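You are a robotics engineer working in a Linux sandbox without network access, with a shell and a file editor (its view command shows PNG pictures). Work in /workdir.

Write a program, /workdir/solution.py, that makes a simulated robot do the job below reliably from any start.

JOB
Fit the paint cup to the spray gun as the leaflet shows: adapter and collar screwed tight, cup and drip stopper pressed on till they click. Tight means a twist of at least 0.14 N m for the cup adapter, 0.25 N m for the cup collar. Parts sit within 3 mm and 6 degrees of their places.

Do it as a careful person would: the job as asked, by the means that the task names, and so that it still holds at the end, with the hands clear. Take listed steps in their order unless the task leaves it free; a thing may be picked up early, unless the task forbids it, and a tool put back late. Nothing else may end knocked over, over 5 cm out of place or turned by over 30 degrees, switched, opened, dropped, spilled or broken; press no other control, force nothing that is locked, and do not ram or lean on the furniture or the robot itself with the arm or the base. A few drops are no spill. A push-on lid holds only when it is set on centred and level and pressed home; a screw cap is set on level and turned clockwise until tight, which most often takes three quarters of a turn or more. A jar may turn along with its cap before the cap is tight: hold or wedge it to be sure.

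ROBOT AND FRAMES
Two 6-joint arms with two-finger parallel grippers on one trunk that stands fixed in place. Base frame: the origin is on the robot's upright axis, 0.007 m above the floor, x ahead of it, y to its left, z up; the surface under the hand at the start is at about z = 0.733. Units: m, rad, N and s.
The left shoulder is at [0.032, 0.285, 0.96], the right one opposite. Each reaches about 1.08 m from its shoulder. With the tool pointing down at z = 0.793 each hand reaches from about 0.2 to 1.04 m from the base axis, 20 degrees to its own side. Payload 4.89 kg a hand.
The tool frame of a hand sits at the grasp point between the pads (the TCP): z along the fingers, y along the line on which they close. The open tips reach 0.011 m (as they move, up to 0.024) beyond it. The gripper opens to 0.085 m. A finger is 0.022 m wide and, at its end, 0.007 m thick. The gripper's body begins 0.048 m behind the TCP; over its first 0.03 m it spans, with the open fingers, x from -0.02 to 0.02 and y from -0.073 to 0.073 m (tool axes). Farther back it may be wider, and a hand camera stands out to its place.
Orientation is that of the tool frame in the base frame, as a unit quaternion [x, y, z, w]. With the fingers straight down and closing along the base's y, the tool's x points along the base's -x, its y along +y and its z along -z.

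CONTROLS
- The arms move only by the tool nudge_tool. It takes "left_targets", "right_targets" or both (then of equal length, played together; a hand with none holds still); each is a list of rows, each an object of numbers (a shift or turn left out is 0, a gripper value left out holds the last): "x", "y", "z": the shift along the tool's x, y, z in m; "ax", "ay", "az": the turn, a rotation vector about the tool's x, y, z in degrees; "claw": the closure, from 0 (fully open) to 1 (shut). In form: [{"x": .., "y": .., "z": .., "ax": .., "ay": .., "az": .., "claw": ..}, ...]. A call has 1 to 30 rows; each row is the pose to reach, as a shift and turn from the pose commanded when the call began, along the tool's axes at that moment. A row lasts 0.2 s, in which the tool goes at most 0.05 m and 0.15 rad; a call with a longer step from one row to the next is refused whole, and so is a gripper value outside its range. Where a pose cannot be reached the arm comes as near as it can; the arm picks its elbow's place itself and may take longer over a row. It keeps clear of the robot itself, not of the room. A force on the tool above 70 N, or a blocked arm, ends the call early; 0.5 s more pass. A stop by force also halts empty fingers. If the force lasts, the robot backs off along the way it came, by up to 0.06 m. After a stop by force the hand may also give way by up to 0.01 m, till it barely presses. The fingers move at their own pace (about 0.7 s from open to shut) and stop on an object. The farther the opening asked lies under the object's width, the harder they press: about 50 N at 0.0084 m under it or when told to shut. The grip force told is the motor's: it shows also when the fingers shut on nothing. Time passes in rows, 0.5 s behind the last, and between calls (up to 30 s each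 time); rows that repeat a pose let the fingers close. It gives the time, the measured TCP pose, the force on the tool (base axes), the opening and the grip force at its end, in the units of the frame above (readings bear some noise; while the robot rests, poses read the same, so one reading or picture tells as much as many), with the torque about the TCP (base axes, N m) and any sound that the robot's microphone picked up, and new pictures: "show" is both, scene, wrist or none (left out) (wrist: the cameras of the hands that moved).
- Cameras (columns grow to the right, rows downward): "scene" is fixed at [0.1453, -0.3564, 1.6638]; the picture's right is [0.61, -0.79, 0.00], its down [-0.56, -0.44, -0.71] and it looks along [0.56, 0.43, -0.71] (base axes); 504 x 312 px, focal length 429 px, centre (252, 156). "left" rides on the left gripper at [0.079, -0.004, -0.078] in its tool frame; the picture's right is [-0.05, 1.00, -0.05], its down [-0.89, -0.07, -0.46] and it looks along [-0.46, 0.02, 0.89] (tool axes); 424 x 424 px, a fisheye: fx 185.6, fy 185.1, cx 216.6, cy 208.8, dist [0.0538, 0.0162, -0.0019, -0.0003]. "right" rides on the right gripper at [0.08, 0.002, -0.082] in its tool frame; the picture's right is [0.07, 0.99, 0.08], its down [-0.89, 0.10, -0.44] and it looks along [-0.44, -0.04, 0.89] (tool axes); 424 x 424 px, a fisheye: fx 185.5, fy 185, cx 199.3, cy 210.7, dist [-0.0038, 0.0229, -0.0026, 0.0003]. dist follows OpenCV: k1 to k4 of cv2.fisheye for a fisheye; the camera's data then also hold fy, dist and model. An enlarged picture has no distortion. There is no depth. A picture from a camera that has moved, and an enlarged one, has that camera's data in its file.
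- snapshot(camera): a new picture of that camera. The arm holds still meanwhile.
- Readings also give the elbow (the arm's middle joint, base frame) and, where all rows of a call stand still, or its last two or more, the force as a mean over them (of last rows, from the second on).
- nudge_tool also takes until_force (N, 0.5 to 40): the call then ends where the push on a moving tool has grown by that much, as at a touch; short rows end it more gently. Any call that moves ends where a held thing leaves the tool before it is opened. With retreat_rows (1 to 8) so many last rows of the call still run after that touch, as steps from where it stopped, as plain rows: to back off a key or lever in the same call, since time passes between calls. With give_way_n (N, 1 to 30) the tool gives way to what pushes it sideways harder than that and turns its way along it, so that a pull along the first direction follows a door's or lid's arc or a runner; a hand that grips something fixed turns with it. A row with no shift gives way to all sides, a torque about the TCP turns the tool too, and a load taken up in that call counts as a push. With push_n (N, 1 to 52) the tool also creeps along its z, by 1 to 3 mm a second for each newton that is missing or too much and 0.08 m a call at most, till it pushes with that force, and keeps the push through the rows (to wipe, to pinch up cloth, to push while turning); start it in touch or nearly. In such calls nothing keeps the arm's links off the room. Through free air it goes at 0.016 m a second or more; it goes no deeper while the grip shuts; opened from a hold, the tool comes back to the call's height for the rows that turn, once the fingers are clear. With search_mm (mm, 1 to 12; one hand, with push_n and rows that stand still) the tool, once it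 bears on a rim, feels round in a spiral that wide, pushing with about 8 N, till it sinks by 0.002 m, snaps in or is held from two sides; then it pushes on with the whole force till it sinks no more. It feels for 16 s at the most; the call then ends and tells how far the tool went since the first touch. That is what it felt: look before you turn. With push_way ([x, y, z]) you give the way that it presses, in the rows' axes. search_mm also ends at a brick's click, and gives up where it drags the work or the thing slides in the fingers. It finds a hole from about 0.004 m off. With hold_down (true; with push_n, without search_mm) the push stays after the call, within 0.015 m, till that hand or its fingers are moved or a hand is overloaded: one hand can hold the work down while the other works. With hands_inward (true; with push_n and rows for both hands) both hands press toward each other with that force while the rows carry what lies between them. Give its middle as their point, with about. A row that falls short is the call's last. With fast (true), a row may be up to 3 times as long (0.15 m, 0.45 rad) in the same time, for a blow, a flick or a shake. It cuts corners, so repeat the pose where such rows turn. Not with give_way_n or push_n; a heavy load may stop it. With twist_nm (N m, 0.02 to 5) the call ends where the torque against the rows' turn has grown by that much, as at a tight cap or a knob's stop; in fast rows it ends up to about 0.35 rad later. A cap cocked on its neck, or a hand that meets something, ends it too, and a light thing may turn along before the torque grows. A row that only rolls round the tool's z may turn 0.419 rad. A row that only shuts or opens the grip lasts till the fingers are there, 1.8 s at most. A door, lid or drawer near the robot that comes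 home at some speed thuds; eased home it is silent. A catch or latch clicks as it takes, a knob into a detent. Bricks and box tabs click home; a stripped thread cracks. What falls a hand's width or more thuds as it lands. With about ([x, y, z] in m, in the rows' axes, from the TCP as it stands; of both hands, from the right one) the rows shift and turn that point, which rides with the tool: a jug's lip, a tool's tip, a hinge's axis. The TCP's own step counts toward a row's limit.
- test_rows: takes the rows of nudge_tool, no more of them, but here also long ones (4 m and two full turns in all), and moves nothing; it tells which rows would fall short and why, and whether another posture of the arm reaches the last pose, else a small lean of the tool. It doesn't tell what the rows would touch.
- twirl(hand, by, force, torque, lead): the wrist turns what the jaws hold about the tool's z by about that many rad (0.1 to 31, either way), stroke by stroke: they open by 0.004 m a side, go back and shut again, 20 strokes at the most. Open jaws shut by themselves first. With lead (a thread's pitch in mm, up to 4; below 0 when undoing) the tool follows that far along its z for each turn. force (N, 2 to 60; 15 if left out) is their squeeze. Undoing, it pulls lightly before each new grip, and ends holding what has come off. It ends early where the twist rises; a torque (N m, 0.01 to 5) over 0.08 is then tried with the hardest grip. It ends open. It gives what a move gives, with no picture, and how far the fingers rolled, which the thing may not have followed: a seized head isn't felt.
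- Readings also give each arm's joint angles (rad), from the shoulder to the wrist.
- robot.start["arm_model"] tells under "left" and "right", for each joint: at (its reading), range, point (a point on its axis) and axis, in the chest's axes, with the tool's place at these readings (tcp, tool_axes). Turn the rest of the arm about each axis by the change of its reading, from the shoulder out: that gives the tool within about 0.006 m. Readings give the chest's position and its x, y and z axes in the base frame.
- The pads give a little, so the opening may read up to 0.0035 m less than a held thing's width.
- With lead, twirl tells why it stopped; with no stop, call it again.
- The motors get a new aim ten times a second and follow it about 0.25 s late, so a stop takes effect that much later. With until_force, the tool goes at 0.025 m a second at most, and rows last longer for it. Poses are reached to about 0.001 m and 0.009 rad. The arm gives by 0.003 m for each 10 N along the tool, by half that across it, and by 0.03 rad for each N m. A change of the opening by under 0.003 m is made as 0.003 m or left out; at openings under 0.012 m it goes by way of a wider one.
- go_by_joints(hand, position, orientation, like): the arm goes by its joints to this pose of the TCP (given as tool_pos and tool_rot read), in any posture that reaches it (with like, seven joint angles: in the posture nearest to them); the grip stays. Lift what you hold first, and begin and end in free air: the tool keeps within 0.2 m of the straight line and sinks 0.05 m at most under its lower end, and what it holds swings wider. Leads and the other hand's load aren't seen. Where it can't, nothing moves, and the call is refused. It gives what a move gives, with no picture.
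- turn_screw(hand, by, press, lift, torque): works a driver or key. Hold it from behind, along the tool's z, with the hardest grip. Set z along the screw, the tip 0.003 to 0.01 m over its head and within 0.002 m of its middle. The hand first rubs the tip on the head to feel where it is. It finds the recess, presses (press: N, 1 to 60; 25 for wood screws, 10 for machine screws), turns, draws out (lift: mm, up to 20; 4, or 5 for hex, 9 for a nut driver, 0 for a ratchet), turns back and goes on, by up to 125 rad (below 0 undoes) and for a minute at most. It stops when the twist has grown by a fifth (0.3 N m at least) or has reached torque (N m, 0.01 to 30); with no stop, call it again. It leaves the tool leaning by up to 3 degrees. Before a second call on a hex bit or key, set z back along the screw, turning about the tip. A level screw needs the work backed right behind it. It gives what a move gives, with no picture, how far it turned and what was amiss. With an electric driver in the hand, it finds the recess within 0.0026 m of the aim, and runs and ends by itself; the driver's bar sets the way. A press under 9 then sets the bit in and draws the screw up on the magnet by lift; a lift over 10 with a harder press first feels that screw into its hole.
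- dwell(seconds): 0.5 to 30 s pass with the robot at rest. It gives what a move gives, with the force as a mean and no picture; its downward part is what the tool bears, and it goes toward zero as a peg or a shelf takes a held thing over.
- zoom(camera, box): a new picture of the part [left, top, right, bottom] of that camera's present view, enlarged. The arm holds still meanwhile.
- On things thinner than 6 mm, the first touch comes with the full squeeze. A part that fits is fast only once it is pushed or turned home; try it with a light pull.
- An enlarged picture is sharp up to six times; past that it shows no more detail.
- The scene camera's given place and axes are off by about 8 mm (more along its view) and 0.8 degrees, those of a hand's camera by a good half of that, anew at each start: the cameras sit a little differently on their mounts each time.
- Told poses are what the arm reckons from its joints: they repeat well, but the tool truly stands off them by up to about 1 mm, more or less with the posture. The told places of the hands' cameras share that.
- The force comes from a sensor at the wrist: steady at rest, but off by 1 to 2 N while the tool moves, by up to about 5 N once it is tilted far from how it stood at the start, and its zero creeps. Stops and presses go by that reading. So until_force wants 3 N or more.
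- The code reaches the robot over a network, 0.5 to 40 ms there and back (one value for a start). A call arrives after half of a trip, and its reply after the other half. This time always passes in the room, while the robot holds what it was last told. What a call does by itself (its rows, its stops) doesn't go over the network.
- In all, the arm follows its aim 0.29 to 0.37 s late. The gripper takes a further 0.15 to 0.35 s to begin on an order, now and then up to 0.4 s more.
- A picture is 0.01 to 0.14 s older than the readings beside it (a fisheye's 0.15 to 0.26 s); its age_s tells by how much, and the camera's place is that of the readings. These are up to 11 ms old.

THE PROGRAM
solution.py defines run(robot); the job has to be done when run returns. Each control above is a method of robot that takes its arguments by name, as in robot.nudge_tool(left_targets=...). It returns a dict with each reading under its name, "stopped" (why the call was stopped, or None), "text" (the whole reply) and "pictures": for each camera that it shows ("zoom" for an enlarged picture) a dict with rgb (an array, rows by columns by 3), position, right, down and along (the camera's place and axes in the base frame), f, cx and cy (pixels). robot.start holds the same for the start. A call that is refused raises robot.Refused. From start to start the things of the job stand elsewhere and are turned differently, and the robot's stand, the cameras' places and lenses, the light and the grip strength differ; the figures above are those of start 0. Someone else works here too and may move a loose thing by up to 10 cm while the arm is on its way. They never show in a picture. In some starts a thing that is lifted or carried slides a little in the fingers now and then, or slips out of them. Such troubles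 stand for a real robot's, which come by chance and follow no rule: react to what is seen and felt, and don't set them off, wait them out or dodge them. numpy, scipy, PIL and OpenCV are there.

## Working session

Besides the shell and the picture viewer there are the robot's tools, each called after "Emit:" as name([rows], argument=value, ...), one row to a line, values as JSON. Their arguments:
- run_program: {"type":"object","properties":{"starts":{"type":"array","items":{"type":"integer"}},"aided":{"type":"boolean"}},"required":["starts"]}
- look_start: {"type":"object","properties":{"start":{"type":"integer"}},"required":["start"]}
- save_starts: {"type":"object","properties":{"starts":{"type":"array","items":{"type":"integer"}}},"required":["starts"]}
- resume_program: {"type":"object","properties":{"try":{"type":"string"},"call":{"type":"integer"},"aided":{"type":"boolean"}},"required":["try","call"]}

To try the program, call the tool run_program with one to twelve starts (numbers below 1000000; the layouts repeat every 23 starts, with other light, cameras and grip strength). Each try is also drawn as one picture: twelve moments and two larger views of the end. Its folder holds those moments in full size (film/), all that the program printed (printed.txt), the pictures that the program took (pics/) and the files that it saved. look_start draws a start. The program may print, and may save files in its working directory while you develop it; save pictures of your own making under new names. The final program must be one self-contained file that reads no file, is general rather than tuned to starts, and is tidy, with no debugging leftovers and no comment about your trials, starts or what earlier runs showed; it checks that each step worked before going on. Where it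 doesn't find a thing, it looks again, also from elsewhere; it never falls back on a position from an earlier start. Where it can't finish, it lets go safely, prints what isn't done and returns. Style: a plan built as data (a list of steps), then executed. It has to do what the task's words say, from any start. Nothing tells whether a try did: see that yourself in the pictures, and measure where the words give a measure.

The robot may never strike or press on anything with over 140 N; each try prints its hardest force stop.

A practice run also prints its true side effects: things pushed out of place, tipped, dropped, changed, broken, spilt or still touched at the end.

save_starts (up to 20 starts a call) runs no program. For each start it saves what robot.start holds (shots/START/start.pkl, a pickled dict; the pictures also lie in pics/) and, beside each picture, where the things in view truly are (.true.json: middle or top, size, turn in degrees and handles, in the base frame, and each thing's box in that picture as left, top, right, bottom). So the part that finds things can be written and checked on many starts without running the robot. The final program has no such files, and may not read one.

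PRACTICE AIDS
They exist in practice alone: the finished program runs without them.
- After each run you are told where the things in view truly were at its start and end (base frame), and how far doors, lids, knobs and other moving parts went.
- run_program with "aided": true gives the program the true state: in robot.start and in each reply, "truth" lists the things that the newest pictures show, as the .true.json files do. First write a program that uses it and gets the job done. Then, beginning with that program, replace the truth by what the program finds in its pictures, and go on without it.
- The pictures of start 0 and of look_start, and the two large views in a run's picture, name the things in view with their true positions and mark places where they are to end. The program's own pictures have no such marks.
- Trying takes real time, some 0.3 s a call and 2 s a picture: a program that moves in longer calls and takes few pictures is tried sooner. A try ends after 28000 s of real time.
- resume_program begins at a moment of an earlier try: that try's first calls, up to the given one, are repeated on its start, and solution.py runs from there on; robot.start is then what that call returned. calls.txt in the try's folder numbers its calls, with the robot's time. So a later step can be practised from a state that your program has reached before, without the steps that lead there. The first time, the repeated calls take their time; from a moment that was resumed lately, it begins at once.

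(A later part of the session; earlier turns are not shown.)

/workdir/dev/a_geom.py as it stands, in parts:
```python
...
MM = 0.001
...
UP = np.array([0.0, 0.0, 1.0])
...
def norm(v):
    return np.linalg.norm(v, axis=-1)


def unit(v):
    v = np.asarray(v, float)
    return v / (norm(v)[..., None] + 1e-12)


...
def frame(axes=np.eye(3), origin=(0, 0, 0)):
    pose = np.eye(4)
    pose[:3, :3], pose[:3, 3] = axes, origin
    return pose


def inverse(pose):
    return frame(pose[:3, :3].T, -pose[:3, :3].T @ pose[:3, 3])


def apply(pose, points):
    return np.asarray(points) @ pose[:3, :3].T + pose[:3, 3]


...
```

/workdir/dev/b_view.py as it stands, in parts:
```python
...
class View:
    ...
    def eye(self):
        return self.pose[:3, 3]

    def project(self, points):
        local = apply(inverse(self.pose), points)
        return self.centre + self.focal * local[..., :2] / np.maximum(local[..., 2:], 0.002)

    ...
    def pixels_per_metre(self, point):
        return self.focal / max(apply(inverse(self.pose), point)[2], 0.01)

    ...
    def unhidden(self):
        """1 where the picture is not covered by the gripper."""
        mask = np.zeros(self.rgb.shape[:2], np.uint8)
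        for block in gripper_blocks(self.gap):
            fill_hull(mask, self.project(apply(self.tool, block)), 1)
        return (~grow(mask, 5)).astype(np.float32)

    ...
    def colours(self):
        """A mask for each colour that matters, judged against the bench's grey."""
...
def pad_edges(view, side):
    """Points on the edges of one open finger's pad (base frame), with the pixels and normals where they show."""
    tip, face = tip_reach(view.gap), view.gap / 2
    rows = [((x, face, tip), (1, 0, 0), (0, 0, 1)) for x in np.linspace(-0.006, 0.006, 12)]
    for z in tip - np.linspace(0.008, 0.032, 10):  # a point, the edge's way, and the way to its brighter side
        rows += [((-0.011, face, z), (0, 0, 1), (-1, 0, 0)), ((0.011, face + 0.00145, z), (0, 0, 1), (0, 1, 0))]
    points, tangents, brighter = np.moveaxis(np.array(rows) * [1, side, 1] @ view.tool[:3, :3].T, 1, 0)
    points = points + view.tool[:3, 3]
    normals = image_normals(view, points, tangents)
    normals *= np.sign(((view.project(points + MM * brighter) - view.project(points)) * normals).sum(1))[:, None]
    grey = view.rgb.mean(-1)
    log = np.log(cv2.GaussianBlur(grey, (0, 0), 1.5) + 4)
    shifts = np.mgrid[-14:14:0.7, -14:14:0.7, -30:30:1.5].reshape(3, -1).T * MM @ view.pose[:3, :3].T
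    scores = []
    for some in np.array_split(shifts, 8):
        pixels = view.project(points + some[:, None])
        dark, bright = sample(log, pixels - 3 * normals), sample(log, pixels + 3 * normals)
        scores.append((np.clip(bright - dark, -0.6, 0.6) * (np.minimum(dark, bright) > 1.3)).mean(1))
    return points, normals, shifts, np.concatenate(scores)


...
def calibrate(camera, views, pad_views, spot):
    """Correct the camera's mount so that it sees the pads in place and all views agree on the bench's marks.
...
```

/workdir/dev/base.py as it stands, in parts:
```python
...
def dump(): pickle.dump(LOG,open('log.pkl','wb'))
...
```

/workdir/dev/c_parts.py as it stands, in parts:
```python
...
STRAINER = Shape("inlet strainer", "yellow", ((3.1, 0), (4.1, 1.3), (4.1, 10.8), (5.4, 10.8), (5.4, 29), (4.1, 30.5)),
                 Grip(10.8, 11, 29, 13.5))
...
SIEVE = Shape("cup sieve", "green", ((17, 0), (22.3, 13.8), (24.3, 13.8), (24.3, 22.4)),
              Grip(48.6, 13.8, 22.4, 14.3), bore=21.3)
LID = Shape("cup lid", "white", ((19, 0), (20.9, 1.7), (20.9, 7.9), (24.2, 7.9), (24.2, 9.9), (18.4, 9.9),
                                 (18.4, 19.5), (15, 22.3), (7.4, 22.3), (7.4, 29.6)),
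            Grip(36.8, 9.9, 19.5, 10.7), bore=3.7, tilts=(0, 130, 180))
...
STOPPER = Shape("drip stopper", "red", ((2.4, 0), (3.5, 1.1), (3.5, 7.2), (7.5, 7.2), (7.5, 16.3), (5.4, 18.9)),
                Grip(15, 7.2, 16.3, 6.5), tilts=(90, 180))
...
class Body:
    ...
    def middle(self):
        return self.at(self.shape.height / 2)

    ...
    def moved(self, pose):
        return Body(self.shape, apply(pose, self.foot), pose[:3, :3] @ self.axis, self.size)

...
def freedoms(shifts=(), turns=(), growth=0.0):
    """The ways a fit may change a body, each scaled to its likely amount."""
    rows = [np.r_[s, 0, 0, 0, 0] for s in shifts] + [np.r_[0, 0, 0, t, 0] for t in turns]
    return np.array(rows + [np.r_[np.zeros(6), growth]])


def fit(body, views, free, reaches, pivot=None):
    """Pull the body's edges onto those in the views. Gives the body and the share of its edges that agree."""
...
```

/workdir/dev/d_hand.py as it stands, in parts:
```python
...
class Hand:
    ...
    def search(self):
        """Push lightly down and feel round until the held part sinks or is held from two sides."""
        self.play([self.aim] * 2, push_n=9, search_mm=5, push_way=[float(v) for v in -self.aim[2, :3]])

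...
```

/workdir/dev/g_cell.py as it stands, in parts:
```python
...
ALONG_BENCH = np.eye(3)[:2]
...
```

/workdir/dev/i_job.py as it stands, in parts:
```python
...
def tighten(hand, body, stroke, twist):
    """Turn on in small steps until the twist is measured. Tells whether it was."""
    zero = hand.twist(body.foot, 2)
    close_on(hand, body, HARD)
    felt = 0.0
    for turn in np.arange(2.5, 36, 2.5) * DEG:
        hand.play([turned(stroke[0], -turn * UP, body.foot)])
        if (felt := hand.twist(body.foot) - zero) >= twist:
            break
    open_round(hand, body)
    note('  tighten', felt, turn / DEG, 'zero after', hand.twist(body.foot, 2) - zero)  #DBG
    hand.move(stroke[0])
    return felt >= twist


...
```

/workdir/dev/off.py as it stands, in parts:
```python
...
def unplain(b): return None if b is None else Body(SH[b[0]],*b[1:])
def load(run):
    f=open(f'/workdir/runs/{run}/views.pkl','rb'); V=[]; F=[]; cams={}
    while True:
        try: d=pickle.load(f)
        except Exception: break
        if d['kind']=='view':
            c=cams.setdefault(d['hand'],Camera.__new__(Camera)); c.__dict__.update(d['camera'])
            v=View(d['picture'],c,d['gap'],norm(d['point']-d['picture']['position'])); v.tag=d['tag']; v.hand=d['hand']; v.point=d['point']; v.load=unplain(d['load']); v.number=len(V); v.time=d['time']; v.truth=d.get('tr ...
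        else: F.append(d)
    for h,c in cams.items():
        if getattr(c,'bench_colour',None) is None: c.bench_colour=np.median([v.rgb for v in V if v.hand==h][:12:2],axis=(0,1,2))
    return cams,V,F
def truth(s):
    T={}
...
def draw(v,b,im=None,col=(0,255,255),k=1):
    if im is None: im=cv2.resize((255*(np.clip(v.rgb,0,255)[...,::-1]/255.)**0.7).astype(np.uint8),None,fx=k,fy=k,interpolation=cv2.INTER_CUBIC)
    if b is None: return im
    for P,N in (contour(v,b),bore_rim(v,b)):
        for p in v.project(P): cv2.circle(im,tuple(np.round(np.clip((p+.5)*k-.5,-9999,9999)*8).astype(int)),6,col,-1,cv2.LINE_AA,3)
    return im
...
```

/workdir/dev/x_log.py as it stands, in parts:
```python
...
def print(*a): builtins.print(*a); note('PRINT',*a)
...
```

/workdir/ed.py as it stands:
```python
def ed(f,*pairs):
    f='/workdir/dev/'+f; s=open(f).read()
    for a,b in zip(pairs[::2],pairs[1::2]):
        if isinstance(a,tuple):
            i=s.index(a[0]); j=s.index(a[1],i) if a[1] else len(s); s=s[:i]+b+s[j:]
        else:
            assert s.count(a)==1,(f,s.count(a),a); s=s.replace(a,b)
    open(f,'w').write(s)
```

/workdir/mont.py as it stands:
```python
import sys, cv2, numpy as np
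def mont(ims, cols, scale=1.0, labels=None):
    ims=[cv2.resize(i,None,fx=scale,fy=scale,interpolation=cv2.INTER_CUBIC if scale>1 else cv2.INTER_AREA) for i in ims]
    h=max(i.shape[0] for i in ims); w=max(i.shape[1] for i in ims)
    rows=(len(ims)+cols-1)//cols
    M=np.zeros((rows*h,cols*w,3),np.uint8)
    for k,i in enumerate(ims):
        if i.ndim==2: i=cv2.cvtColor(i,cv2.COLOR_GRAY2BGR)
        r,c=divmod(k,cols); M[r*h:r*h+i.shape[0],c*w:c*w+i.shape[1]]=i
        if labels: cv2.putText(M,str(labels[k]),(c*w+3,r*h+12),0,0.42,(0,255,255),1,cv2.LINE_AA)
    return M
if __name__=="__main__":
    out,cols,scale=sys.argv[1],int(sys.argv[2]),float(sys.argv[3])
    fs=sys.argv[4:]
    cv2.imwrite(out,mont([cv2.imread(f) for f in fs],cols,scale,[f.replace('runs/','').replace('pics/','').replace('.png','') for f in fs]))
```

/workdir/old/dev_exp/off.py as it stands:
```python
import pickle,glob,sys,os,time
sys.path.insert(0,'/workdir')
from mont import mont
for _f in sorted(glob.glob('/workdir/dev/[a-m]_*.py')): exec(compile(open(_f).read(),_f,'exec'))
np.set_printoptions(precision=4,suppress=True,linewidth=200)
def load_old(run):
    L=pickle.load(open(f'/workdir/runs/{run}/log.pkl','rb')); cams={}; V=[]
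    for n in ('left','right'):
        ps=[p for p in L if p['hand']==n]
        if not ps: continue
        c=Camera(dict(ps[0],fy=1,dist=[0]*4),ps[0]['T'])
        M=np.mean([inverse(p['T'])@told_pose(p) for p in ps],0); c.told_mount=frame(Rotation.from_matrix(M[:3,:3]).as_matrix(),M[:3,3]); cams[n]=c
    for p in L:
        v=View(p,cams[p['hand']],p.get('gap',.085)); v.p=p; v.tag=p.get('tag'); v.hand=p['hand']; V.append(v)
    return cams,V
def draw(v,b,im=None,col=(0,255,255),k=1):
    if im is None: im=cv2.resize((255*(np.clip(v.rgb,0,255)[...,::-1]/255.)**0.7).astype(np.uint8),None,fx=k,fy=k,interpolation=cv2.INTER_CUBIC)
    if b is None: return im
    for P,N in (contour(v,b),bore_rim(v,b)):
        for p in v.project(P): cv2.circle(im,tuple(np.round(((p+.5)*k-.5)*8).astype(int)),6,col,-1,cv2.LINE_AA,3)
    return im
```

```bash
cd /workdir && cat > tmp/acc.py <<'E'
import re,sys,glob,numpy as np,pickle
np.set_printoptions(precision=1,suppress=True,sign=' ',floatmode='fixed')
def vec(s): return np.array([float(x) for x in s.split()])
for d in sorted(glob.glob(f'runs/{sys.argv[1]}_start*')):
    f=open(d+'/views.pkl','rb'); tr=None
    while True:
        try: v=pickle.load(f)
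        except Exception: break
        for n in ('inlet strainer','cup adapter'):
            t=v.get('truth',{}).get(n)
            if t and t['centre'][2]>0.84 and not v['load']: tr=np.array(t['centre'])*1000
    inl={}; print('==',d)
    for l in open(d+'/log.txt'):
        if m:=re.search(r'inlet (left|right) <inlet \[(.*?)\]',l):
            inl[m[1]]=(tr-vec(m[2]))[:2] if tr is not None else np.zeros(2); print('  inlet',m[1],inl[m[1]],end='')
        if m:=re.search(r'carry \S+ (left|right) pick \((.*?) roll.*?place \((.*?) roll.*<(\w+)',l): h=m[1]; info=f'{m[4][:5]:5} {h[0]} {m[2]:15} {m[3]:15}'.replace('lean ','')
        if m:=re.search(r'load (\S+) \[(.*?)\].*prior \(true \[(.*?)\]',l): e=vec(m[3]); print('\n   ',info,'true-bel',e,'miss',e[:2]-inl[h],'refit',vec(m[2]),end='')
        if m:=re.search(r'touch True \[(.*?)\]',l): print(' touch',vec(m[1]),end='')
    print()
E
python tmp/acc.py 027
```

```text
== runs/027_start0
  inlet right [-0.2  0.4]  inlet left [ 0.1  0.0]
    strai l h 180 0    h 90 0     true-bel [ 0.5  1.6  1.1] miss [ 0.4  1.6] refit [ 0.2  0.5 -0.2] touch [-0.3 -1.0  0.1]
    adapt r h 195 15   h 75 15    true-bel [-0.2  1.2  0.9] miss [ 0.0  0.8] refit [-0.0  0.7 -0.2] touch [-0.1  0.1 11.9]
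    cup   r h 179 35   h 150 -55  true-bel [ 0.1  0.6 -0.0] miss [ 0.3  0.2] refit [ 0.2 -0.1 -0.3] touch [-0.2 -0.3  8.8]
    sieve l h 165 -15  h 165 -15  true-bel [-0.7  0.5  0.5] miss [-0.8  0.5] refit [ 0.3 -0.0  0.2] touch [ 0.4  0.2  0.9]
    lid   l h 180 -15  h 165 -15  true-bel [-0.5  0.7 -0.3] miss [-0.6  0.7] refit [-0.3  0.4 -0.4] touch [-0.7  0.4  0.8]
    colla r h 180 -15  h 210 -15  true-bel [-1.2 -0.3  1.0] miss [-1.0 -0.7] refit [ 0.3 -0.0  0.5] touch [ 0.4  0.6  0.4]
    stopp l h 235 0    h 165 -90  true-bel [ 0.5  0.6 -0.8] miss [ 0.4  0.6] refit [-0.1  0.1 -0.0] touch [-0.3  0.3  1.7]
== runs/027_start1
  inlet right [-0.2 -0.8]  inlet left [ 0.5  0.5]
    strai r h 195 -15  h 255 -15  true-bel [-0.1 -1.7  0.7] miss [ 0.1 -0.9] refit [ 0.1  0.1  0.2] touch [ 0.2  0.6  2.0]
    adapt r h 180 0    h 240 0    true-bel [-1.1 -1.6  0.7] miss [-0.9 -0.8] refit [-0.6 -0.2 -0.1] touch [ 0.4  0.7  0.1]
    cup   r h 51 -0    h 165 -90  true-bel [ 0.3 -1.0 -0.7] miss [ 0.5 -0.2] refit [-0.6  0.3 -0.0] touch [-0.4 -0.1  8.6]
    sieve r h 135 0    h 180 0    true-bel [-1.4 -0.7  0.3] miss [-1.2  0.1] refit [ 0.1  0.2 -0.0] touch [ 0.4 -0.3 -0.3]
    lid   l h 165 -35  h 135 -35  true-bel [-2.5  3.0  0.7] miss [-3.0  2.5] refit [-0.3  0.5  0.0] touch [ 0.0  0.2  5.2]
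    colla r h 135 0    h 210 0    true-bel [-0.7 -1.3  0.9] miss [-0.5 -0.5] refit [ 0.2  0.3  0.2] touch [-0.2  1.2 13.3]
    stopp r h 298 0    h 210 -90  true-bel [-0.0 -0.5 -0.3] miss [ 0.2  0.3] refit [-0.3 -0.0  0.4] touch [-0.3  0.2  0.2]
== runs/027_start10
  inlet right [ 0.2  0.1]  inlet left [ 0.1 -1.1] touch [-0.3 -0.2  0.4]
== runs/027_start12
  inlet right [-0.8  0.3]  inlet left [ 0.2 -0.2]
    strai l h 195 -25  h 105 -25  true-bel [-0.4  0.8 -0.8] miss [-0.6  1.0] refit [ 0.2 -0.1 -0.0] touch [-0.1 -0.4 -0.1]
    adapt r h 180 -15  h 255 -15  true-bel [-1.5 -1.2 -0.2] miss [-0.7 -1.5] refit [-0.1 -0.6 -0.2] touch [  0.3   0.4  12.3]
== runs/027_start14
  inlet right [ 0.4  0.4]  inlet left [ 0.4  0.4]
    strai l h 180 -15  h 270 -15  true-bel [-0.0 -2.4  0.9] miss [-0.4 -2.8] refit [ 0.1  0.3  0.4] touch [ 0.4 -0.2  9.3]
    adapt l h 210 0    h 120 0    true-bel [-1.0  1.2  0.3] miss [-1.4  0.8] refit [-0.6  0.3 -0.1] touch [ 0.0 -0.1 11.4]
    cup   l h 360 15   h 195 -75  true-bel [-0.1 -0.4 -2.0] miss [-0.5 -0.8] refit [-0.6 -0.2 -0.1] touch [ 0.2  0.2  0.5]
    sieve l h 165 0    h 180 0    true-bel [-2.1 -0.3 -0.6] miss [-2.5 -0.7] refit [-0.5 -0.3 -0.3] touch [ 0.8  0.2  2.4]
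    lid   l h 255 -15  h 180 -15  true-bel [-1.0 -1.0 -6.6] miss [-1.4 -1.4] refit [-0.0 -0.0  0.0]
== runs/027_start2
  inlet right [ 0.1  0.3]  inlet left [ 0.1  1.1]
    strai l h 150 0    h 105 0    true-bel [-0.7  2.2  0.5] miss [-0.8  1.1] refit [-0.1  0.4 -0.2] touch [-0.2 -0.7  2.9]
    adapt l h 300 15   h 285 15   true-bel [ 0.3 -1.1  0.5] miss [ 0.2 -2.2] refit [-0.2 -0.3 -0.1] touch [-0.3  0.3  5.4]
    cup   r h 2 15     h 225 -75  true-bel [ 0.0  0.7 -0.1] miss [-0.1  0.4] refit [ 0.9  0.9  0.1] touch [ 0.0 -0.3  1.1]
    sieve l h 180 -15  h 150 -15  true-bel [-1.2  1.3 -0.1] miss [-1.3  0.2] refit [ 0.1 -0.1  0.0] touch [ 0.3 -0.3 -0.1]
    lid   l h 165 -15  h 165 -15  true-bel [-0.3  0.4 -0.5] miss [-0.4 -0.7] refit [-0.2 -0.2  0.1] touch [ 0.3 -0.8 -0.2]
    colla r h 165 -45  h 152 46   true-bel [ 0.2 -0.2 -0.3] miss [ 0.1 -0.5] refit [ 0.9 -0.3  0.1]
    colla l h 152 0    h 150 -90  true-bel [ 1.0  1.0 -1.2] miss [ 0.9 -0.1] refit [ 0.0  0.0  0.0] touch [-0.1 -0.6  4.7]
== runs/027_start3
  inlet right [ 0.5 -0.3]  inlet left [ 0.7 -0.7]
    strai r h 165 0    h 255 0    true-bel [-0.5 -0.3  0.3] miss [-1.0  0.0] refit [-0.1 -0.1  0.1] touch [ 0.1  0.5 -0.2]
    adapt l h 135 -35  h 105 -35  true-bel [-1.0  1.7  0.1] miss [-1.7  2.4] refit [ 0.1  0.1  0.2] touch [ 0.2 -0.3 11.4]
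    cup   r h 144 15   h 180 -75  true-bel [-0.4 -0.3 -0.3] miss [-0.9  0.0] refit [ 0.1 -0.0  0.0] touch [ 0.3 -0.1  0.8]
    sieve l h 315 35   h 300 35   true-bel [ 0.3 -0.5 -0.1] miss [-0.4  0.2] refit [ 0.2  0.0 -0.1] touch [-0.0  0.0 -0.0]
    lid   r h 180 0    h 180 0    true-bel [-0.0  0.0  0.1] miss [-0.5  0.3] refit [-0.0  0.0  0.1] touch [-0.2  0.3  0.3]
    colla r h 150 0    h 180 0    true-bel [-0.9  0.1  0.6] miss [-1.4  0.4] refit [ 0.3  0.1  0.2] touch [  0.1   0.2  13.9]
    stopp l h 93 0     h 135 -90  true-bel [-0.3 -0.3 -0.1] miss [-1.0  0.4] refit [-0.1 -0.0 -0.0] touch [-0.5 -0.1 -0.4]
== runs/027_start4
  inlet right [-0.5  0.0]  inlet left [ 0.1  0.0]
    strai r h 255 0    h 255 0    true-bel [-0.0 -0.8 -1.5] miss [ 0.5 -0.8] refit [ 0.2 -0.1 -0.1] touch [-0.1  0.0  0.2]
    adapt r h 195 0    h 240 0    true-bel [-0.3 -0.4  0.0] miss [ 0.2 -0.4] refit [ 0.7  0.3  0.5] touch [ 0.2  0.4 -2.1]
    cup   r h 194 -15  h 45 75    true-bel [-0.4  0.3  1.2] miss [ 0.1  0.3] refit [-0.2 -0.2 -0.2] touch [-0.2  0.3 -2.5]
    sieve r h 180 0    h 180 0    true-bel [-1.3 -0.5 -0.6] miss [-0.8 -0.5] refit [ 0.0 -0.0 -0.2] touch [ 0.3  0.2 -1.3]
    lid   r h 180 0    h 180 0    true-bel [-0.3 -0.4 -0.3] miss [ 0.2 -0.4] refit [ 0.0 -0.4 -0.1] touch [ 0.3  0.4 -1.0]
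    colla r h 150 -45  h 207 46   true-bel [-0.4 -0.1 -0.8] miss [ 0.1 -0.1] refit [ 1.0  0.4 -0.1]
    colla l h 28 0     h 135 -90  true-bel [ 1.7 -0.7 -0.0] miss [ 1.6 -0.7] refit [ 0.3 -0.2 -0.0] touch [-0.3  0.0 24.1]
    colla l h 28 0     h 135 -90  true-bel [ 0.8 -0.5  0.2] miss [ 0.7 -0.5] refit [ 0.2 -0.7 -0.2] touch [  1.9   1.8  15.0]
    colla l h 28 0     h 135 -90  true-bel [ 1.4 -0.3 -1.1] miss [ 1.3 -0.3] refit [ 0.1 -0.0 -0.3]
    colla l h 208 0    h 120 -90  true-bel [ 0.9 -0.6  0.9] miss [ 0.8 -0.6] refit [ 0.2 -0.3  0.1] touch [-0.3  0.3 13.6]
    stopp r h 279 0    h 210 -90  true-bel [-0.0 -0.1 -1.6] miss [ 0.5 -0.1] refit [ 0.2  0.2 -0.5] touch [-0.5 -0.3 -1.8]
== runs/027_start5
  inlet right [-0.6  0.1]  inlet left [-0.1 -0.3]
    strai r h 210 0    h 270 0    true-bel [-0.5 -0.7  1.2] miss [ 0.1 -0.8] refit [ 0.1  0.1  0.2] touch [-0.3  1.1  7.7]
    adapt l h 300 35   h 270 35   true-bel [-0.2 -1.2  1.1] miss [-0.1 -0.9] refit [ 0.2 -0.0 -0.0] touch [-0.1  0.3 -0.8]
    cup   r h 318 15   h 180 -75  true-bel [-0.6  0.2 -0.5] miss [ 0.0  0.1] refit [ 0.4 -0.1  0.4] touch [-0.1  0.3  0.9]
    sieve r h 255 -15  h 195 -15  true-bel [-2.0  0.2  0.7] miss [-1.4  0.1] refit [ 0.3  0.1  0.2] touch [ 0.2  0.2 -0.9]
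    lid   r h 165 -15  h 195 -15  true-bel [-0.7 -0.1  0.6] miss [-0.1 -0.2] refit [-0.1  0.0  0.3] touch [ 0.4  0.1 -0.9]
    colla l h 105 -45  h 213 46   true-bel [ 0.6 -0.1 -1.4] miss [ 0.7  0.2] refit [ 1.1  0.6 -0.1]
    colla r h 214 0    h 180 -90  true-bel [ 1.3  0.9 -0.9] miss [ 1.9  0.8] refit [ 0.3  0.0 -0.2] touch [-0.4  0.2 15.4]
    stopp r h 251 0    h 195 -90  true-bel [ 0.0  0.1 -0.7] miss [ 0.6  0.0] refit [-0.3 -0.2  0.5] touch [ 0.1  0.0 -0.1]
== runs/027_start8
  inlet right [-0.6  0.6]  inlet left [-0.5 -0.7]
    strai r h 195 0    h 270 0    true-bel [ 0.4 -0.3 -0.1] miss [ 1.0 -0.9] refit [ 0.2 -0.1 -0.0] touch [-0.3  0.2 -0.2]
    adapt l h 285 35   h 270 35   true-bel [-0.1 -1.4  0.1] miss [ 0.4 -0.7] refit [ 0.1  0.1 -0.0] touch [-0.3  0.2  1.5]
    cup   l h 133 15   h 165 -75  true-bel [ 1.0 -1.2  0.5] miss [ 1.5 -0.5] refit [ 0.0  0.0  0.3] touch [-0.5 -0.1  8.0]
    sieve r h 195 0    h 270 0    true-bel [-0.1 -0.5  0.3] miss [ 0.5 -1.1] refit [ 0.1  0.2  0.0] touch [-0.3  0.1 -0.3]
    lid   r h 180 -15  h 195 -15  true-bel [ 0.5 -0.0  0.2] miss [ 1.1 -0.6] refit [ 0.1 -0.1  0.1] touch [ 0.6 -0.7  0.1]
    colla r h 180 -15  h 195 -15  true-bel [-0.8 -0.0  0.7] miss [-0.2 -0.6] refit [ 0.6  0.2  0.8] touch [ 0.4 -0.4 12.7]
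    stopp l h 87 0     h 165 -90  true-bel [ 0.3 -1.2  1.1] miss [ 0.8 -0.5] refit [ 0.0 -0.0  0.3] touch [-0.8 -0.4  3.4]
```

```bash
cd /workdir && for s in 0 1 2 3 4 5 8; do grep -h "rival.*collar.*\(1\.\]\)\|located <collar" runs/027_start$s/log.txt | sed 's/<collar \[[^]]*\]//' | cut -c1-110 | awk -v s=$s '{$1=s;$2="";print}'; done
```

```text
0  v75 rival 1.12 0.6273 ax [0. 0. 1.] x0.996>
0  v75 rival 1.019 0.5799 ax [ 0. 0. -1.] x0.995>
0  v75 located ax [0. 0. 1.] x0.996> (true [-0.9 0.7 0.1] tilt 0/0)
1  v75 rival 1.088 0.6014 ax [0. 0. 1.] x1.032>
1  v75 rival 1.11 0.679 ax [ 0. 0. -1.] x1.026>
1  v75 located ax [ 0. 0. -1.] x1.026> (true [-0.6 -0.9 0.4] tilt 0/180)
1  v78 rival 1.156 0.6713 ax [0. 0. 1.] x1.026>
1  v78 rival 1.039 0.6075 ax [ 0. 0. -1.] x1.026>
1  v78 located ax [0. 0. 1.] x1.026> (true [-1.3 -1.3 0.4] tilt 0/0)
2  v75 rival 1.032 0.5638 ax [0. 0. 1.] x0.995>
2  v75 rival 1.082 0.6681 ax [ 0. 0. -1.] x0.991>
2  v75 located ax [ 0. 0. -1.] x0.991> (true [0.2 0.9 0.6] tilt 0/180)
2  v80 rival 0.3754 0.07709 ax [ 0. -0. -1.] x0.992>
2  v80 rival 0.403 0.07323 ax [0. 0. 1.] x0.992>
2  v80 located ax [ 0.882 -0.471 0. ] x0.997> (true [-0.1 0.5 -0.3] tilt 90/90)
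3  v75 rival 1.138 0.641 ax [0. 0. 1.] x1.012>
3  v75 rival 1.056 0.614 ax [ 0. 0. -1.] x1.011>
3  v75 located ax [0. 0. 1.] x1.012> (true [-0.5 0.1 -0.1] tilt 0/0)
4  v75 rival 0.9525 0.4631 ax [0. 0. 1.] x1.008>
4  v75 rival 1.041 0.6039 ax [ 0. -0. -1.] x1.001>
4  v75 located ax [ 0. -0. -1.] x1.001> (true [0.5 0.5 0.5] tilt 0/180)
4  v80 rival 0.3599 0.06522 ax [ 0. -0. -1.] x1.003>
4  v80 rival 0.3829 0.04515 ax [0. 0. 1.] x1.004>
4  v80 located ax [-0.885 -0.466 0. ] x0.997> (true [ 0.3 0. -0.6] tilt 90/90)
4  v87 rival 0.3763 0.07826 ax [ 0. 0. -1.] x1.002>
4  v87 rival 0.4068 0.07223 ax [0. 0. 1.] x1.003>
4  v87 located ax [0.886 0.463 0. ] x0.996> (true [ 0.1 -0.3 -0.6] tilt 90/90)
5  v81 rival 1.032 0.5463 ax [0. 0. 1.] x0.989>
5  v81 rival 1.128 0.7009 ax [ 0. -0. -1.] x0.984>
5  v81 located ax [ 0. -0. -1.] x0.984> (true [-0.4 0.5 0.3] tilt 0/180)
5  v86 rival 0.3901 0.0917 ax [ 0. 0. -1.] x0.983>
5  v86 rival 0.396 0.07078 ax [0. 0. 1.] x0.984>
5  v86 located ax [0.833 0.553 0. ] x0.986> (true [-0.7 -0.4 0.5] tilt 90/90)
8  v99 rival 1.093 0.6 ax [0. 0. 1.] x1.034>
8  v99 rival 1.085 0.6464 ax [ 0. 0. -1.] x1.031>
8  v99 located ax [0. 0. 1.] x1.034> (true [-0.5 -0.2 0.3] tilt 0/0)
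```

```bash
cd /workdir && cat > tmp/cv.py <<'E'
exec(open('dev/off.py').read())
ims=[]
for run,ns in (('027_start4',(74,75,79,80)),('027_start5',(80,81,85,86))):
    cams,V,F=load(run)
    for n in ns:
        v=V[n]; im=(255*(np.clip(v.rgb*1.6,0,255)[...,::-1]/255.)**0.5).astype(np.uint8); c=len(im)//2; r=int(len(im)*.3)
        ims.append(cv2.resize(im[c-r:c+r,c-r:c+r],(360,360),interpolation=cv2.INTER_CUBIC))
cv2.imwrite('tmp/a.png',mont(ims,4,1))
E
python tmp/cv.py
```

```text
(no output)
```

View /workdir/tmp/a.png

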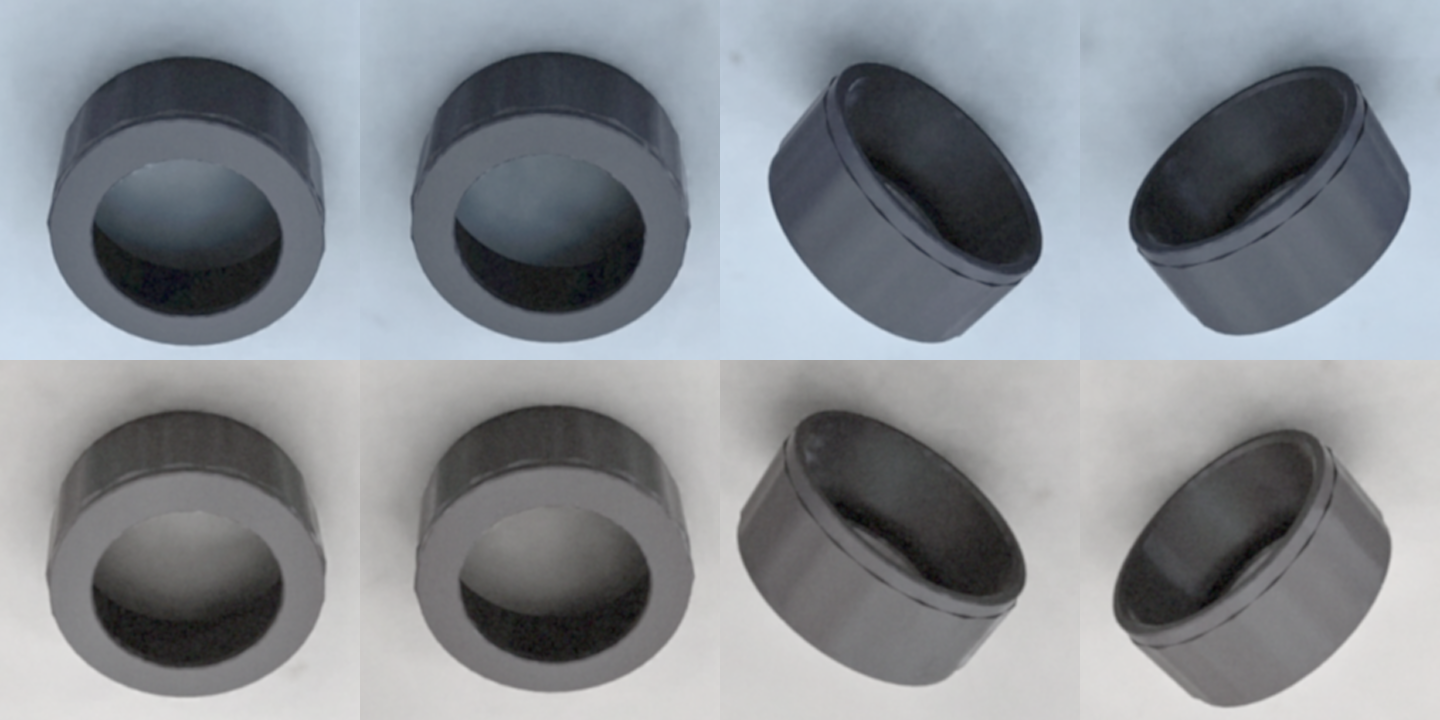

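```bash
cd /workdir && cat > tmp/bias.py <<'E'
exec(open('dev/off.py').read())
np.set_printoptions(precision=2,suppress=True,sign=' ')
rows={}
for d in sorted(glob.glob('runs/027_start*')):
    cams,V,F=load(d[5:]); seen=set()
    for f in sorted(F,key=lambda f:-f['support']):
        b=unplain(f['after']); v=V[f['views'][-1]]
        if v.number in seen or f['support']<0.5: continue
        seen.add(v.number)
        t=(v.truth or {}).get(b.shape.name)
        if not t: continue
        e=(np.array(t['centre'])-b.middle)/MM
        if norm(e)>5: continue
        for n in f['views']:
            v=V[n]; ray=unit(b.middle-v.eye); dist=norm(b.middle-v.eye); y=v.tool[:3,1]; c=np.cross(y,ray)
            k=v.tag if v.tag!='refit' else ('load' if v.load else 'seat' if b.middle[2]>.82 else 'hover' if apply(inverse(v.tool),b.middle)[2]>0.04 else 'grasp')
            rows.setdefault(k,[]).append((e@c,e@y,e[2],dist*100)); rows.setdefault((k,b.shape.name),[]).append((e@c,e@y,e[2],dist*100))
            if k in('load','grasp'): rows.setdefault((d[9:],v.hand),[]).append((e@c,e@y,e[2],dist*100))
for k,r in sorted(rows.items(),key=str):
    if k[0] not in ('seat','hover'): print(k,len(r),np.mean(r,0),np.std(r,0)[:3])
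E
python tmp/bias.py
```

```text
examine 120 [ 0.14 -0.01  0.12 24.08] [ 0.41  0.56  0.42]
grasp 54 [  0.63   0.13   0.1   12.23] [ 0.53  0.52  0.43]
hover 58 [  0.55   0.12   0.1   16.18] [ 0.46  0.53  0.42]
load 59 [ 0.65  0.04 -0.04 12.29] [ 0.51  0.52  0.67]
seat 62 [ 0.37  0.03 -0.37 16.  ] [ 0.51  0.48  0.84]
('examine', 'cup adapter') 16 [  0.19   0.05   0.29  24.14] [ 0.34  0.56  0.14]
('examine', 'cup collar') 24 [  0.16   0.06   0.14  24.02] [ 0.46  0.62  0.41]
('examine', 'cup lid') 16 [  0.08   0.01   0.16  23.97] [ 0.34  0.41  0.41]
('examine', 'cup sieve') 16 [  0.22   0.08   0.44  24.4 ] [ 0.35  0.6   0.38]
('examine', 'drip stopper') 12 [-0.03 -0.02  0.12 24.09] [ 0.55  0.55  0.41]
('examine', 'inlet strainer') 18 [ 0.1  -0.02  0.03 23.99] [ 0.37  0.55  0.35]
('examine', 'paint cup') 18 [ 0.23 -0.21 -0.31 24.02] [ 0.4   0.48  0.29]
('grasp', 'cup adapter') 8 [  0.69   0.11   0.21  12.41] [ 0.55  0.58  0.24]
('grasp', 'cup collar') 8 [  0.69   0.04   0.02  11.48] [ 0.47  0.68  0.44]
('grasp', 'cup lid') 8 [  0.29   0.14   0.16  12.16] [ 0.55  0.48  0.45]
('grasp', 'cup sieve') 8 [  0.74   0.25   0.39  12.97] [ 0.47  0.51  0.38]
('grasp', 'drip stopper') 6 [  0.34   0.16   0.12  11.87] [ 0.6   0.39  0.41]
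('grasp', 'inlet strainer') 9 [  0.75   0.05   0.08  12.67] [ 0.45  0.4   0.37]
('grasp', 'paint cup') 7 [ 0.85  0.16 -0.32 11.85] [ 0.35  0.47  0.33]
('load', 'cup adapter') 9 [  0.85   0.1    0.27  12.39] [ 0.41  0.51  0.52]
('load', 'cup collar') 12 [ 0.72  0.32 -0.18 11.6 ] [ 0.44  0.55  0.69]
('load', 'cup lid') 7 [  0.3    0.13   0.01  11.98] [ 0.35  0.18  0.31]
('load', 'cup sieve') 8 [  0.86   0.04   0.1   12.97] [ 0.38  0.5   0.26]
('load', 'drip stopper') 6 [ 0.56 -0.2  -0.53 11.88] [ 0.53  0.54  0.73]
('load', 'inlet strainer') 9 [  0.76   0.05   0.17  12.68] [ 0.5   0.32  0.78]
('load', 'paint cup') 8 [ 0.37 -0.41 -0.22 12.67] [ 0.6   0.5   0.81]
('start0', 'left') 8 [  0.27   0.46   0.16  11.63] [ 0.33  0.19  0.56]
('start0', 'right') 5 [  0.44   0.48   0.37  10.98] [ 0.32  0.47  0.37]
('start1', 'left') 2 [  0.71   0.2    0.59  12.06] [ 0.14  0.02  0.2 ]
('start1', 'right') 11 [ 0.68 -0.62  0.18 12.41] [ 0.09  0.33  0.45]
('start12', 'left') 2 [ 0.77 -0.13 -0.51 12.47] [ 0.29  0.23  0.15]
('start12', 'right') 2 [ 1.26  0.92 -0.17 12.77] [ 0.44  0.22  0.02]
('start14', 'left') 9 [ 1.39  0.05 -0.1  13.34] [ 0.3   0.37  0.71]
('start2', 'left') 10 [  0.88   0.51   0.03  13.85] [ 0.43  0.47  0.58]
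('start2', 'right') 3 [ 0.37 -0.03 -0.23 13.14] [ 0.45  0.4   0.36]
('start3', 'left') 6 [ 0.56 -0.3  -0.15 12.45] [ 0.22  0.55  0.17]
('start3', 'right') 7 [ 0.32 -0.08  0.   10.88] [ 0.43  0.34  0.29]
('start4', 'left') 5 [ 0.44  0.3  -0.13 11.41] [ 0.63  0.51  0.62]
('start4', 'right') 13 [ 0.85 -0.04 -0.29 12.46] [ 0.47  0.34  0.66]
('start5', 'left') 3 [  0.75   0.2    0.04  11.88] [ 0.33  0.15  0.97]
('start5', 'right') 12 [  0.61   0.36   0.26  11.97] [ 0.48  0.28  0.68]
('start8', 'left') 7 [ 0.2  -0.27  0.15 12.57] [ 0.67  0.65  0.37]
('start8', 'right') 8 [  0.33   0.05   0.08  11.44] [ 0.27  0.26  0.25]
```

```bash
cd /workdir && cat > tmp/bias2.py <<'E'
exec(open('dev/off.py').read())
np.set_printoptions(precision=2,suppress=True,sign=' ')
dz=float(sys.argv[1])*MM; _tr=tip_reach; _pe=pad_edges
def pad_edges(v,s):
    global tip_reach
    tip_reach=lambda g:_tr(g)+dz
    try: return _pe(v,s)
    finally: tip_reach=_tr
rows={}; cor={}
for d in sorted(glob.glob('runs/027_start*')):
    cams,V,F=load(d[5:]); seen=set(); z0=[float(l.split(' z ')[1].split()[0]) for l in open(d+'/log.txt') if ' cal ' in l][-1]; zs=[]
    for h,c in cams.items():
        W=[v for v in V if v.hand==h and v.tag=='calibrate'][-12:]; pads=W[1::2]; pads[0].rgb=np.median([v.rgb for v in pads],axis=0)
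        c.correction=np.eye(4); zs.append(calibrate(c,W[::2],pads[:1],W[0].point)); cor[d[5:],h]=c.correction
    cor[d[5:]]=zs
    for f in sorted(F,key=lambda f:-f['support']):
        b=unplain(f['after']); v=V[f['views'][-1]]
        if v.number in seen or f['support']<0.5 or v.load or b.middle[2]>.82 or b.shape not in (STRAINER,SIEVE,LID,STOPPER): continue
        seen.add(v.number)
        t=(v.truth or {}).get(b.shape.name)
        if not t: continue
        b=b.moved(frame(origin=UP*(np.mean(zs)-z0)))
        b,_=fit(b,[V[n] for n in f['views']],freedoms(2*MM*ALONG_BENCH,[.05*UP],.01),np.array([1.5,1,.6])*MM,b.middle)
        e=(np.array(t['centre'])-b.middle)/MM
        if norm(e)>5: continue
        for n in f['views']:
            v=V[n]; ray=unit(b.middle-v.eye); dist=norm(b.middle-v.eye); y=v.tool[:3,1]; c=np.cross(y,ray)
            k=v.tag if v.tag!='refit' else 'hover' if apply(inverse(v.tool),b.middle)[2]>0.04 else 'grasp'
            rows.setdefault(k,[]).append((e@c,e@y,e[2],dist*100))
for k,r in sorted(rows.items(),key=str): print(dz,k,len(r),np.mean(r,0),np.std(r,0)[:3])
pickle.dump(cor,open(f'tmp/cor{sys.argv[1]}.pkl','wb'))
E
(python tmp/bias2.py 0 & python tmp/bias2.py 0.9; wait)
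```

```text
0.0 examine 62 [  0.09   0.01   0.22  24.11] [ 0.44  0.53  0.4 ]
0.0 grasp 31 [  0.55   0.14   0.23  12.47] [ 0.56  0.46  0.4 ]
0.0 hover 31 [  0.52   0.17   0.22  16.46] [ 0.48  0.47  0.4 ]
0.0009000000000000001 examine 62 [  0.05   0.01   0.23  24.02] [ 0.44  0.51  0.4 ]
0.0009000000000000001 grasp 31 [  0.04   0.15   0.23  12.34] [ 0.57  0.45  0.4 ]
0.0009000000000000001 hover 31 [  0.19   0.18   0.23  16.36] [ 0.48  0.47  0.4 ]
```

```bash
cd /workdir && python - <<'E'
from ed import ed
ed('b_view.py','    tip, face = tip_reach(view.gap), view.gap / 2\n','    tip, face = 0.011, view.gap / 2\n')
ed('off.py','''    return cams,V,F
''','''    cor=pickle.load(open('/workdir/tmp/cor0.9.pkl','rb'))
    for h,c in cams.items(): c.correction=cor.get((run,h),c.correction)
    return cams,V,F
''')
E
cat > tmp/cv.py <<'E'
exec(open('dev/off.py').read())
ims=[];lab=[]
cams,V,F=load('027_start10'); P=np.array([0.871,-0.183,0.75])
for v in V[83:]:
    p=v.project(P)
    if p.min()>40 and p.max()<len(v.rgb)-40 and v.unhidden[int(p[1]),int(p[0])] and len(ims)<24:
        r=int(0.045*v.pixels_per_metre(P))
        a=draw(v,None); m=(np.dstack([v.colours['bench']*.5,v.colours['steel'],v.colours['black']])*255).astype(np.uint8)
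        for im in (a,m): ims.append(cv2.resize(cv2.getRectSubPix(im,(2*r,2*r),tuple(p)),(160,160),interpolation=cv2.INTER_CUBIC)); lab.append(f'{v.number} {r}')
cv2.imwrite('tmp/a.png',mont(ims,8,1,lab))
E
python tmp/cv.py; grep -B3 -A8 "held thing" runs/027_start8/log.txt | grep -v "rival\|candid" | head -8 | cut -c1-200; grep -h "located <cup" runs/027_start8/log.txt
```

```text
 436.9 c265 v56 carry 0.4928 left pick (h 183 lean -25 roll 0) place (h 15 lean 65 roll 0) seat <cup [-41.4   0.   30.1] ax [ 0.906  0.    -0.423] x1.024>
 440.2 c267 v57   there 0.9676 [-0.4898 -0.0869  0.    ] (true [ 0.3 -1.  -0.3] tilt 90/90)
 443.1 c269 v58   there 0.4198 [-0.7719  0.2255  0.    ] (true [ 1.2 -1.3 -0.3] tilt 90/90)
 446.7 c271 v58   ! stopped in row 6 (left hand): the held thing left the tool; the commanded pose is now the measured one
 446.7 c271 v58 PRINT Setback: the left hand did not get there: stopped in row 6 (left hand): the held thing left the tool
 446.7 c271 v58 STEP set the cup on the adapter
--
 926.6 c513 v110     bear [ 1.08 -0.21 48.46] -2.5 [  2.0849  -0.2362 -27.5   ]
 436.9 c265 v56 located <cup [807.5 288.2 763.3] ax [-0.999 -0.054  0.   ] x1.024> (true [-0.2 -1.1 -0.3] tilt 90/90)
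 517.0 c311 v80 located <cup [655.6 359.9 763.3] ax [ 0.686 -0.727  0.   ] x1.027> (true [-0.  -0.9 -0.3] tilt 90/90)
```

View /workdir/tmp/a.png

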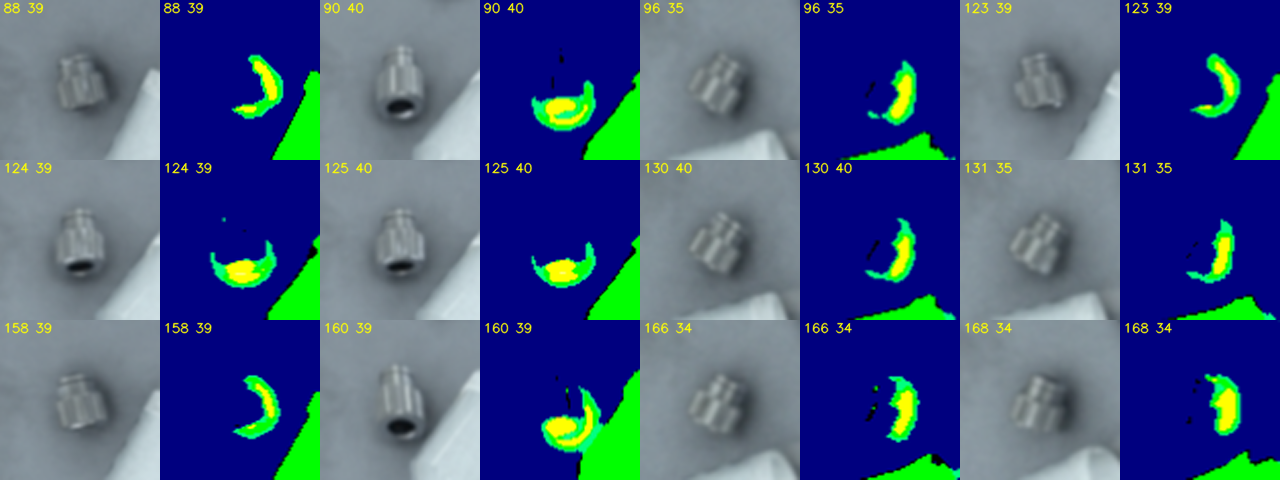

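```bash
cd /workdir && python - <<'E'
import re,glob,numpy as np
for f in sorted(glob.glob('runs/027*/log.txt')):
    L=open(f).read().split('\n'); st=''
    for i,l in enumerate(L):
        if 'STEP' in l: st=l.split('STEP')[1]
        if m:=re.search(r'trimmed \[(.*?)\]',l):
            if np.linalg.norm([float(x) for x in m[1].split()])>3: print(f[9:16],st[:20],l[:90],'|',L[i-1][17:60])
E
for s in 0 1 3 4 5 8 14; do echo "== $s"; grep "tighten\|stroke True\|hold\|   seat\|snap\|STEP screw\|STEP press" runs/027_start$s/log.txt | sed 's/^ *[0-9.]* c[0-9]* v[0-9]* *//; s/stroke True \([0-9]*\)[^[]*\[.*/T\1/; s/(true.*//; s/STEP \([a-z]*\) the \([a-z]*\).*/\n\1 \2:/; s/zero after/z/; s/seat \([0-9.]*\) \[.* \([-0-9.]*[0-9]\) *\].*/seat \1 \2/; s/hold \([0-9.]*\) \([0-9.]*\)/hold/' | sed 's/\([0-9]\.[0-9][0-9]\)[0-9]*/\1/g' | tr '\n' ';' | sed 's/;;/\n/g'; echo; done
```

```text
start0/  set the cup on the   387.3 c221 v54     trimmed [-2.4 -2.  -0.7] [ 0.002 -0.004 -0.002] | TEP set the cup on the adapter
start0/  set the cup on the   447.9 c243 v59     trimmed [ -1.5  -0.4 -11.7] [-0.0473 -0.0068 -0.0264] |  at [-0.2245  0.2166  1.1085] proud 1.108
start0/  screw the collar ti  588.7 c319 v79     trimmed [3.0113 0.6736 1.7773] [-0.0042 -0.0016 -0.0011] | crewing 2.649 right (h 258 lean -15 roll 0)
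start0/  set the drip stoppe  825.8 c426 v85     trimmed [ 1.  -1.4 -5. ] [ 0.0192 -0.0045  0.    ] |  at [ 0.5253 -1.0811  1.3288] proud 1.329
start1/  set the cup on the   470.5 c272 v59     trimmed [  3.1   2.9 -12. ] [ 0.0164 -0.0322 -0.0128] |  at [ 1.5563 -0.7706  1.0723] proud 1.072
start1/  set the collar on t  659.4 c362 v81     trimmed [ -2.1  -0.3 -18.7] [-0.001   0.0065 -0.0066] |  at [ 0.5275  0.4741 -1.4636] proud -1.464
start1/  set the drip stoppe  819.5 c440 v83     trimmed [ 4.   1.6 -2.8] [ 0.004 -0.002  0.008] | TEP set the drip stopper into the lid
start2/  set the cup on the   399.6 c260 v56     trimmed [ 3.4922 -0.4037  1.2704] [-0.0002  0.0011  0.0037] |    trimmed [-1.9 -1.9 -0.5] [-0.    -0.002 
start3/  put the sieve into   489.0 c294 v63     trimmed [-2.3159 -0.473  -3.8244] [ 0.0012 -0.0051  0.0044] | arry 2.453 left pick (h 315 lean 35 roll 0)
start3/  put the lid on  517.1 c310 v67     trimmed [ 1.4 -0.3  2.9] [-0.002  0.006 -0.   ] | TEP put the lid on
start3/  screw the collar ti  594.6 c353 v79     trimmed [-1.2774 -0.196  -2.8389] [ 0.0003  0.0031 -0.0016] |    trimmed [-0.2  1.4  1. ] [ 0.002 -0.004 
start4/  set the collar on t  591.0 c329 v83     trimmed [ 3.1413  4.1013 -9.7555] [ 0.2077  0.0047 -0.0146] |  at [ 1.1157  2.6053 15.2311] proud 15.23
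start4/  set the collar on t  593.2 c332 v84     trimmed [ 2.0413  2.8012 -5.0555] [ 0.0027  0.02   -0.0073] |  load 0.3798 [ 0.2158 -0.6677 -0.17  ] 1.15
start4/  set the collar on t  654.0 c339 v84     trimmed [ 5.4413 -0.7988 -2.0555] [ 0.0287  0.0133 -0.0122] |  at [ 1.4922  0.6471 15.6102] proud 15.61
start4/  set the collar on t  656.4 c341 v84     trimmed [ 4.7 -1.1 -2.7] [-0.0039  0.0049 -0.0051] | RINT Setback: the cup collar does not go in
start5/  set the adapter on   166.1 c95 v47     trimmed [-1.6072 -1.9148  2.2004] [ 0.0037 -0.0044  0.0022] | EP set the adapter on the inlet
start8/  set the adapter on   161.5 c99 v49     trimmed [ 1.2861  1.7199 -3.2291] [ 0.0022 -0.0022 -0.0037] |   trimmed [0.2 1.1 1.5] [ 0.004 -0.002  0.0
start8/  screw the adapter t  198.1 c118 v53     trimmed [ 2.6368 -2.5741 -1.4002] [0.0006 0.0051 0.0056] |    trimmed [-1.  -1.5  2. ] [ 0.     0.006 
start8/  set the cup on the   558.8 c326 v83     trimmed [ -0.2  -0.7 -12.7] [ 0.0195 -0.034  -0.0101] |  at [ 0.8371 -0.8785  0.1174] proud 0.1174
start8/  set the collar on t  697.1 c400 v102     trimmed [  6.2   2.8 -17.1] [-0.0015 -0.0089  0.011 ] |   at [ 1.1755  0.9732 -1.0993] proud -1.099
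start8/  screw the collar ti  704.4 c403 v103     trimmed [-0.7  0.9 -4.2] [-0.008 -0.006 -0.   ] | screwing 1.885 right (h 282 lean 0 roll 0) 
start8/  set the drip stoppe  911.2 c500 v109     trimmed [-2.4  1.7 -9.2] [-0.032  -0.027   0.0013] |   ! heard: snap
== 0
seat 0.61 0.96;seat 0.67 1.56
screw adapter:;T1310;tighten 0.21 7.5 z 0.00;seat 0.61 2.42;seat 0.67 0.44
press cup:;! heard: snap;seat 0.96 0.28;seat 0.86 1.43;seat 0.97 0.02;seat 0.45 1.68
screw collar:;hold [ 0.72 -0.83 -1.42];T1177;tighten 0.44 5 z 0.01;seat 0.62 1.75;seat 0.44 1.29
press drip:;! heard: snap;seat 0.98 1.13;
== 1
seat 0.72 1.11;seat 0.58 1.50
screw adapter:;T1289;tighten 0.25 30 z -6.74e-05;seat 0.49 0.99;seat 0.54 1.18
press cup:;! heard: snap;seat 0.93 0.05;seat 0.84 -0.30;seat 0.89 -0.44;seat 0.50 0.54
screw collar:;hold [-2.65 -0.04  0.99];T960;tighten 0.36 12.5 z 0.02;seat 0.45 1.97;seat 0.25 0.61
press drip:;! heard: snap;seat 0.98 0.20;
== 3
seat 0.80 0.30;seat 0.66 0.62
screw adapter:;T1285;tighten 0.37 30 z -0.01;seat 0.48 0.75;seat 0.50 0.66
press cup:;! heard: snap;seat 0.88 -0.23;seat 0.86 -1.03;seat 0.97 0.06;seat 0.55 1.55
screw collar:;hold [ 1.16  1.99 -2.33];T1146;tighten 0.37 7.5 z -0.00;seat 0.61 1.56;seat 0.42 -0.23
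press drip:;! heard: snap;seat 0.77 -0.47;
== 4
seat 0.78 -0.25;seat 0.61 -0.30
screw adapter:;T900;tighten 0.25 27.5 z -0.00;seat 0.43 0.48;seat 0.84 -2.61
press cup:;! heard: snap;seat 0.92 -1.43;seat 0.93 -1.95;seat 1 -1.30;seat 0.62 -0.14
screw collar:;hold [-0.86  3.33 -6.82];T1012;tighten 0.39 5 z 0.03;seat 0.54 0.43;! heard: snap;seat 0.36 -1.82
press drip:;
== 5
seat 0.77 0.81;seat 0.73 0.91
screw adapter:
screw adapter:
screw adapter:;T1261;tighten 0.25 22.5 z 0.00;seat 0.50 1.34;seat 0.49 0.52
press cup:;! heard: snap;seat 0.83 -0.67;seat 0.90 -0.29;seat 0.99 -0.83;seat 0.34 1.17
screw collar:;hold [-3.09 -2.54 -1.69];T1166;tighten 0.44 2.5 z 0.00;seat 0.68 1.45;seat 0.55 0.02
press drip:;! heard: snap;seat 0.97 1.04;
== 8
seat 0.79 0.69;seat 0.61 0.46
screw adapter:;T1326;tighten 0.26 30 z 0.00;seat 0.49 1.04;seat 0.52 0.62
press cup:;! heard: snap;seat 0.79 -0.44;seat 0.89 -0.71;seat 0.95 -0.14;seat 0.45 0.22
screw collar:;hold [-1.52 -1.27  0.42];T1066;tighten 0.39 10 z 0.00;seat 0.54 1.66;! heard: snap;seat 0.30 -1.32
press drip:
press drip:
press drip:
press drip:
press drip:
press drip:
press drip:;
== 14
seat 0.73 0.59;seat 0.61 0.02
screw adapter:;T1247;tighten 0.24 5 z 0.00;seat 0.48 0.90;seat 0.71 -0.22
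press cup:;! heard: snap;seat 0.66 -1.26;seat 0.44 -0.40;
```

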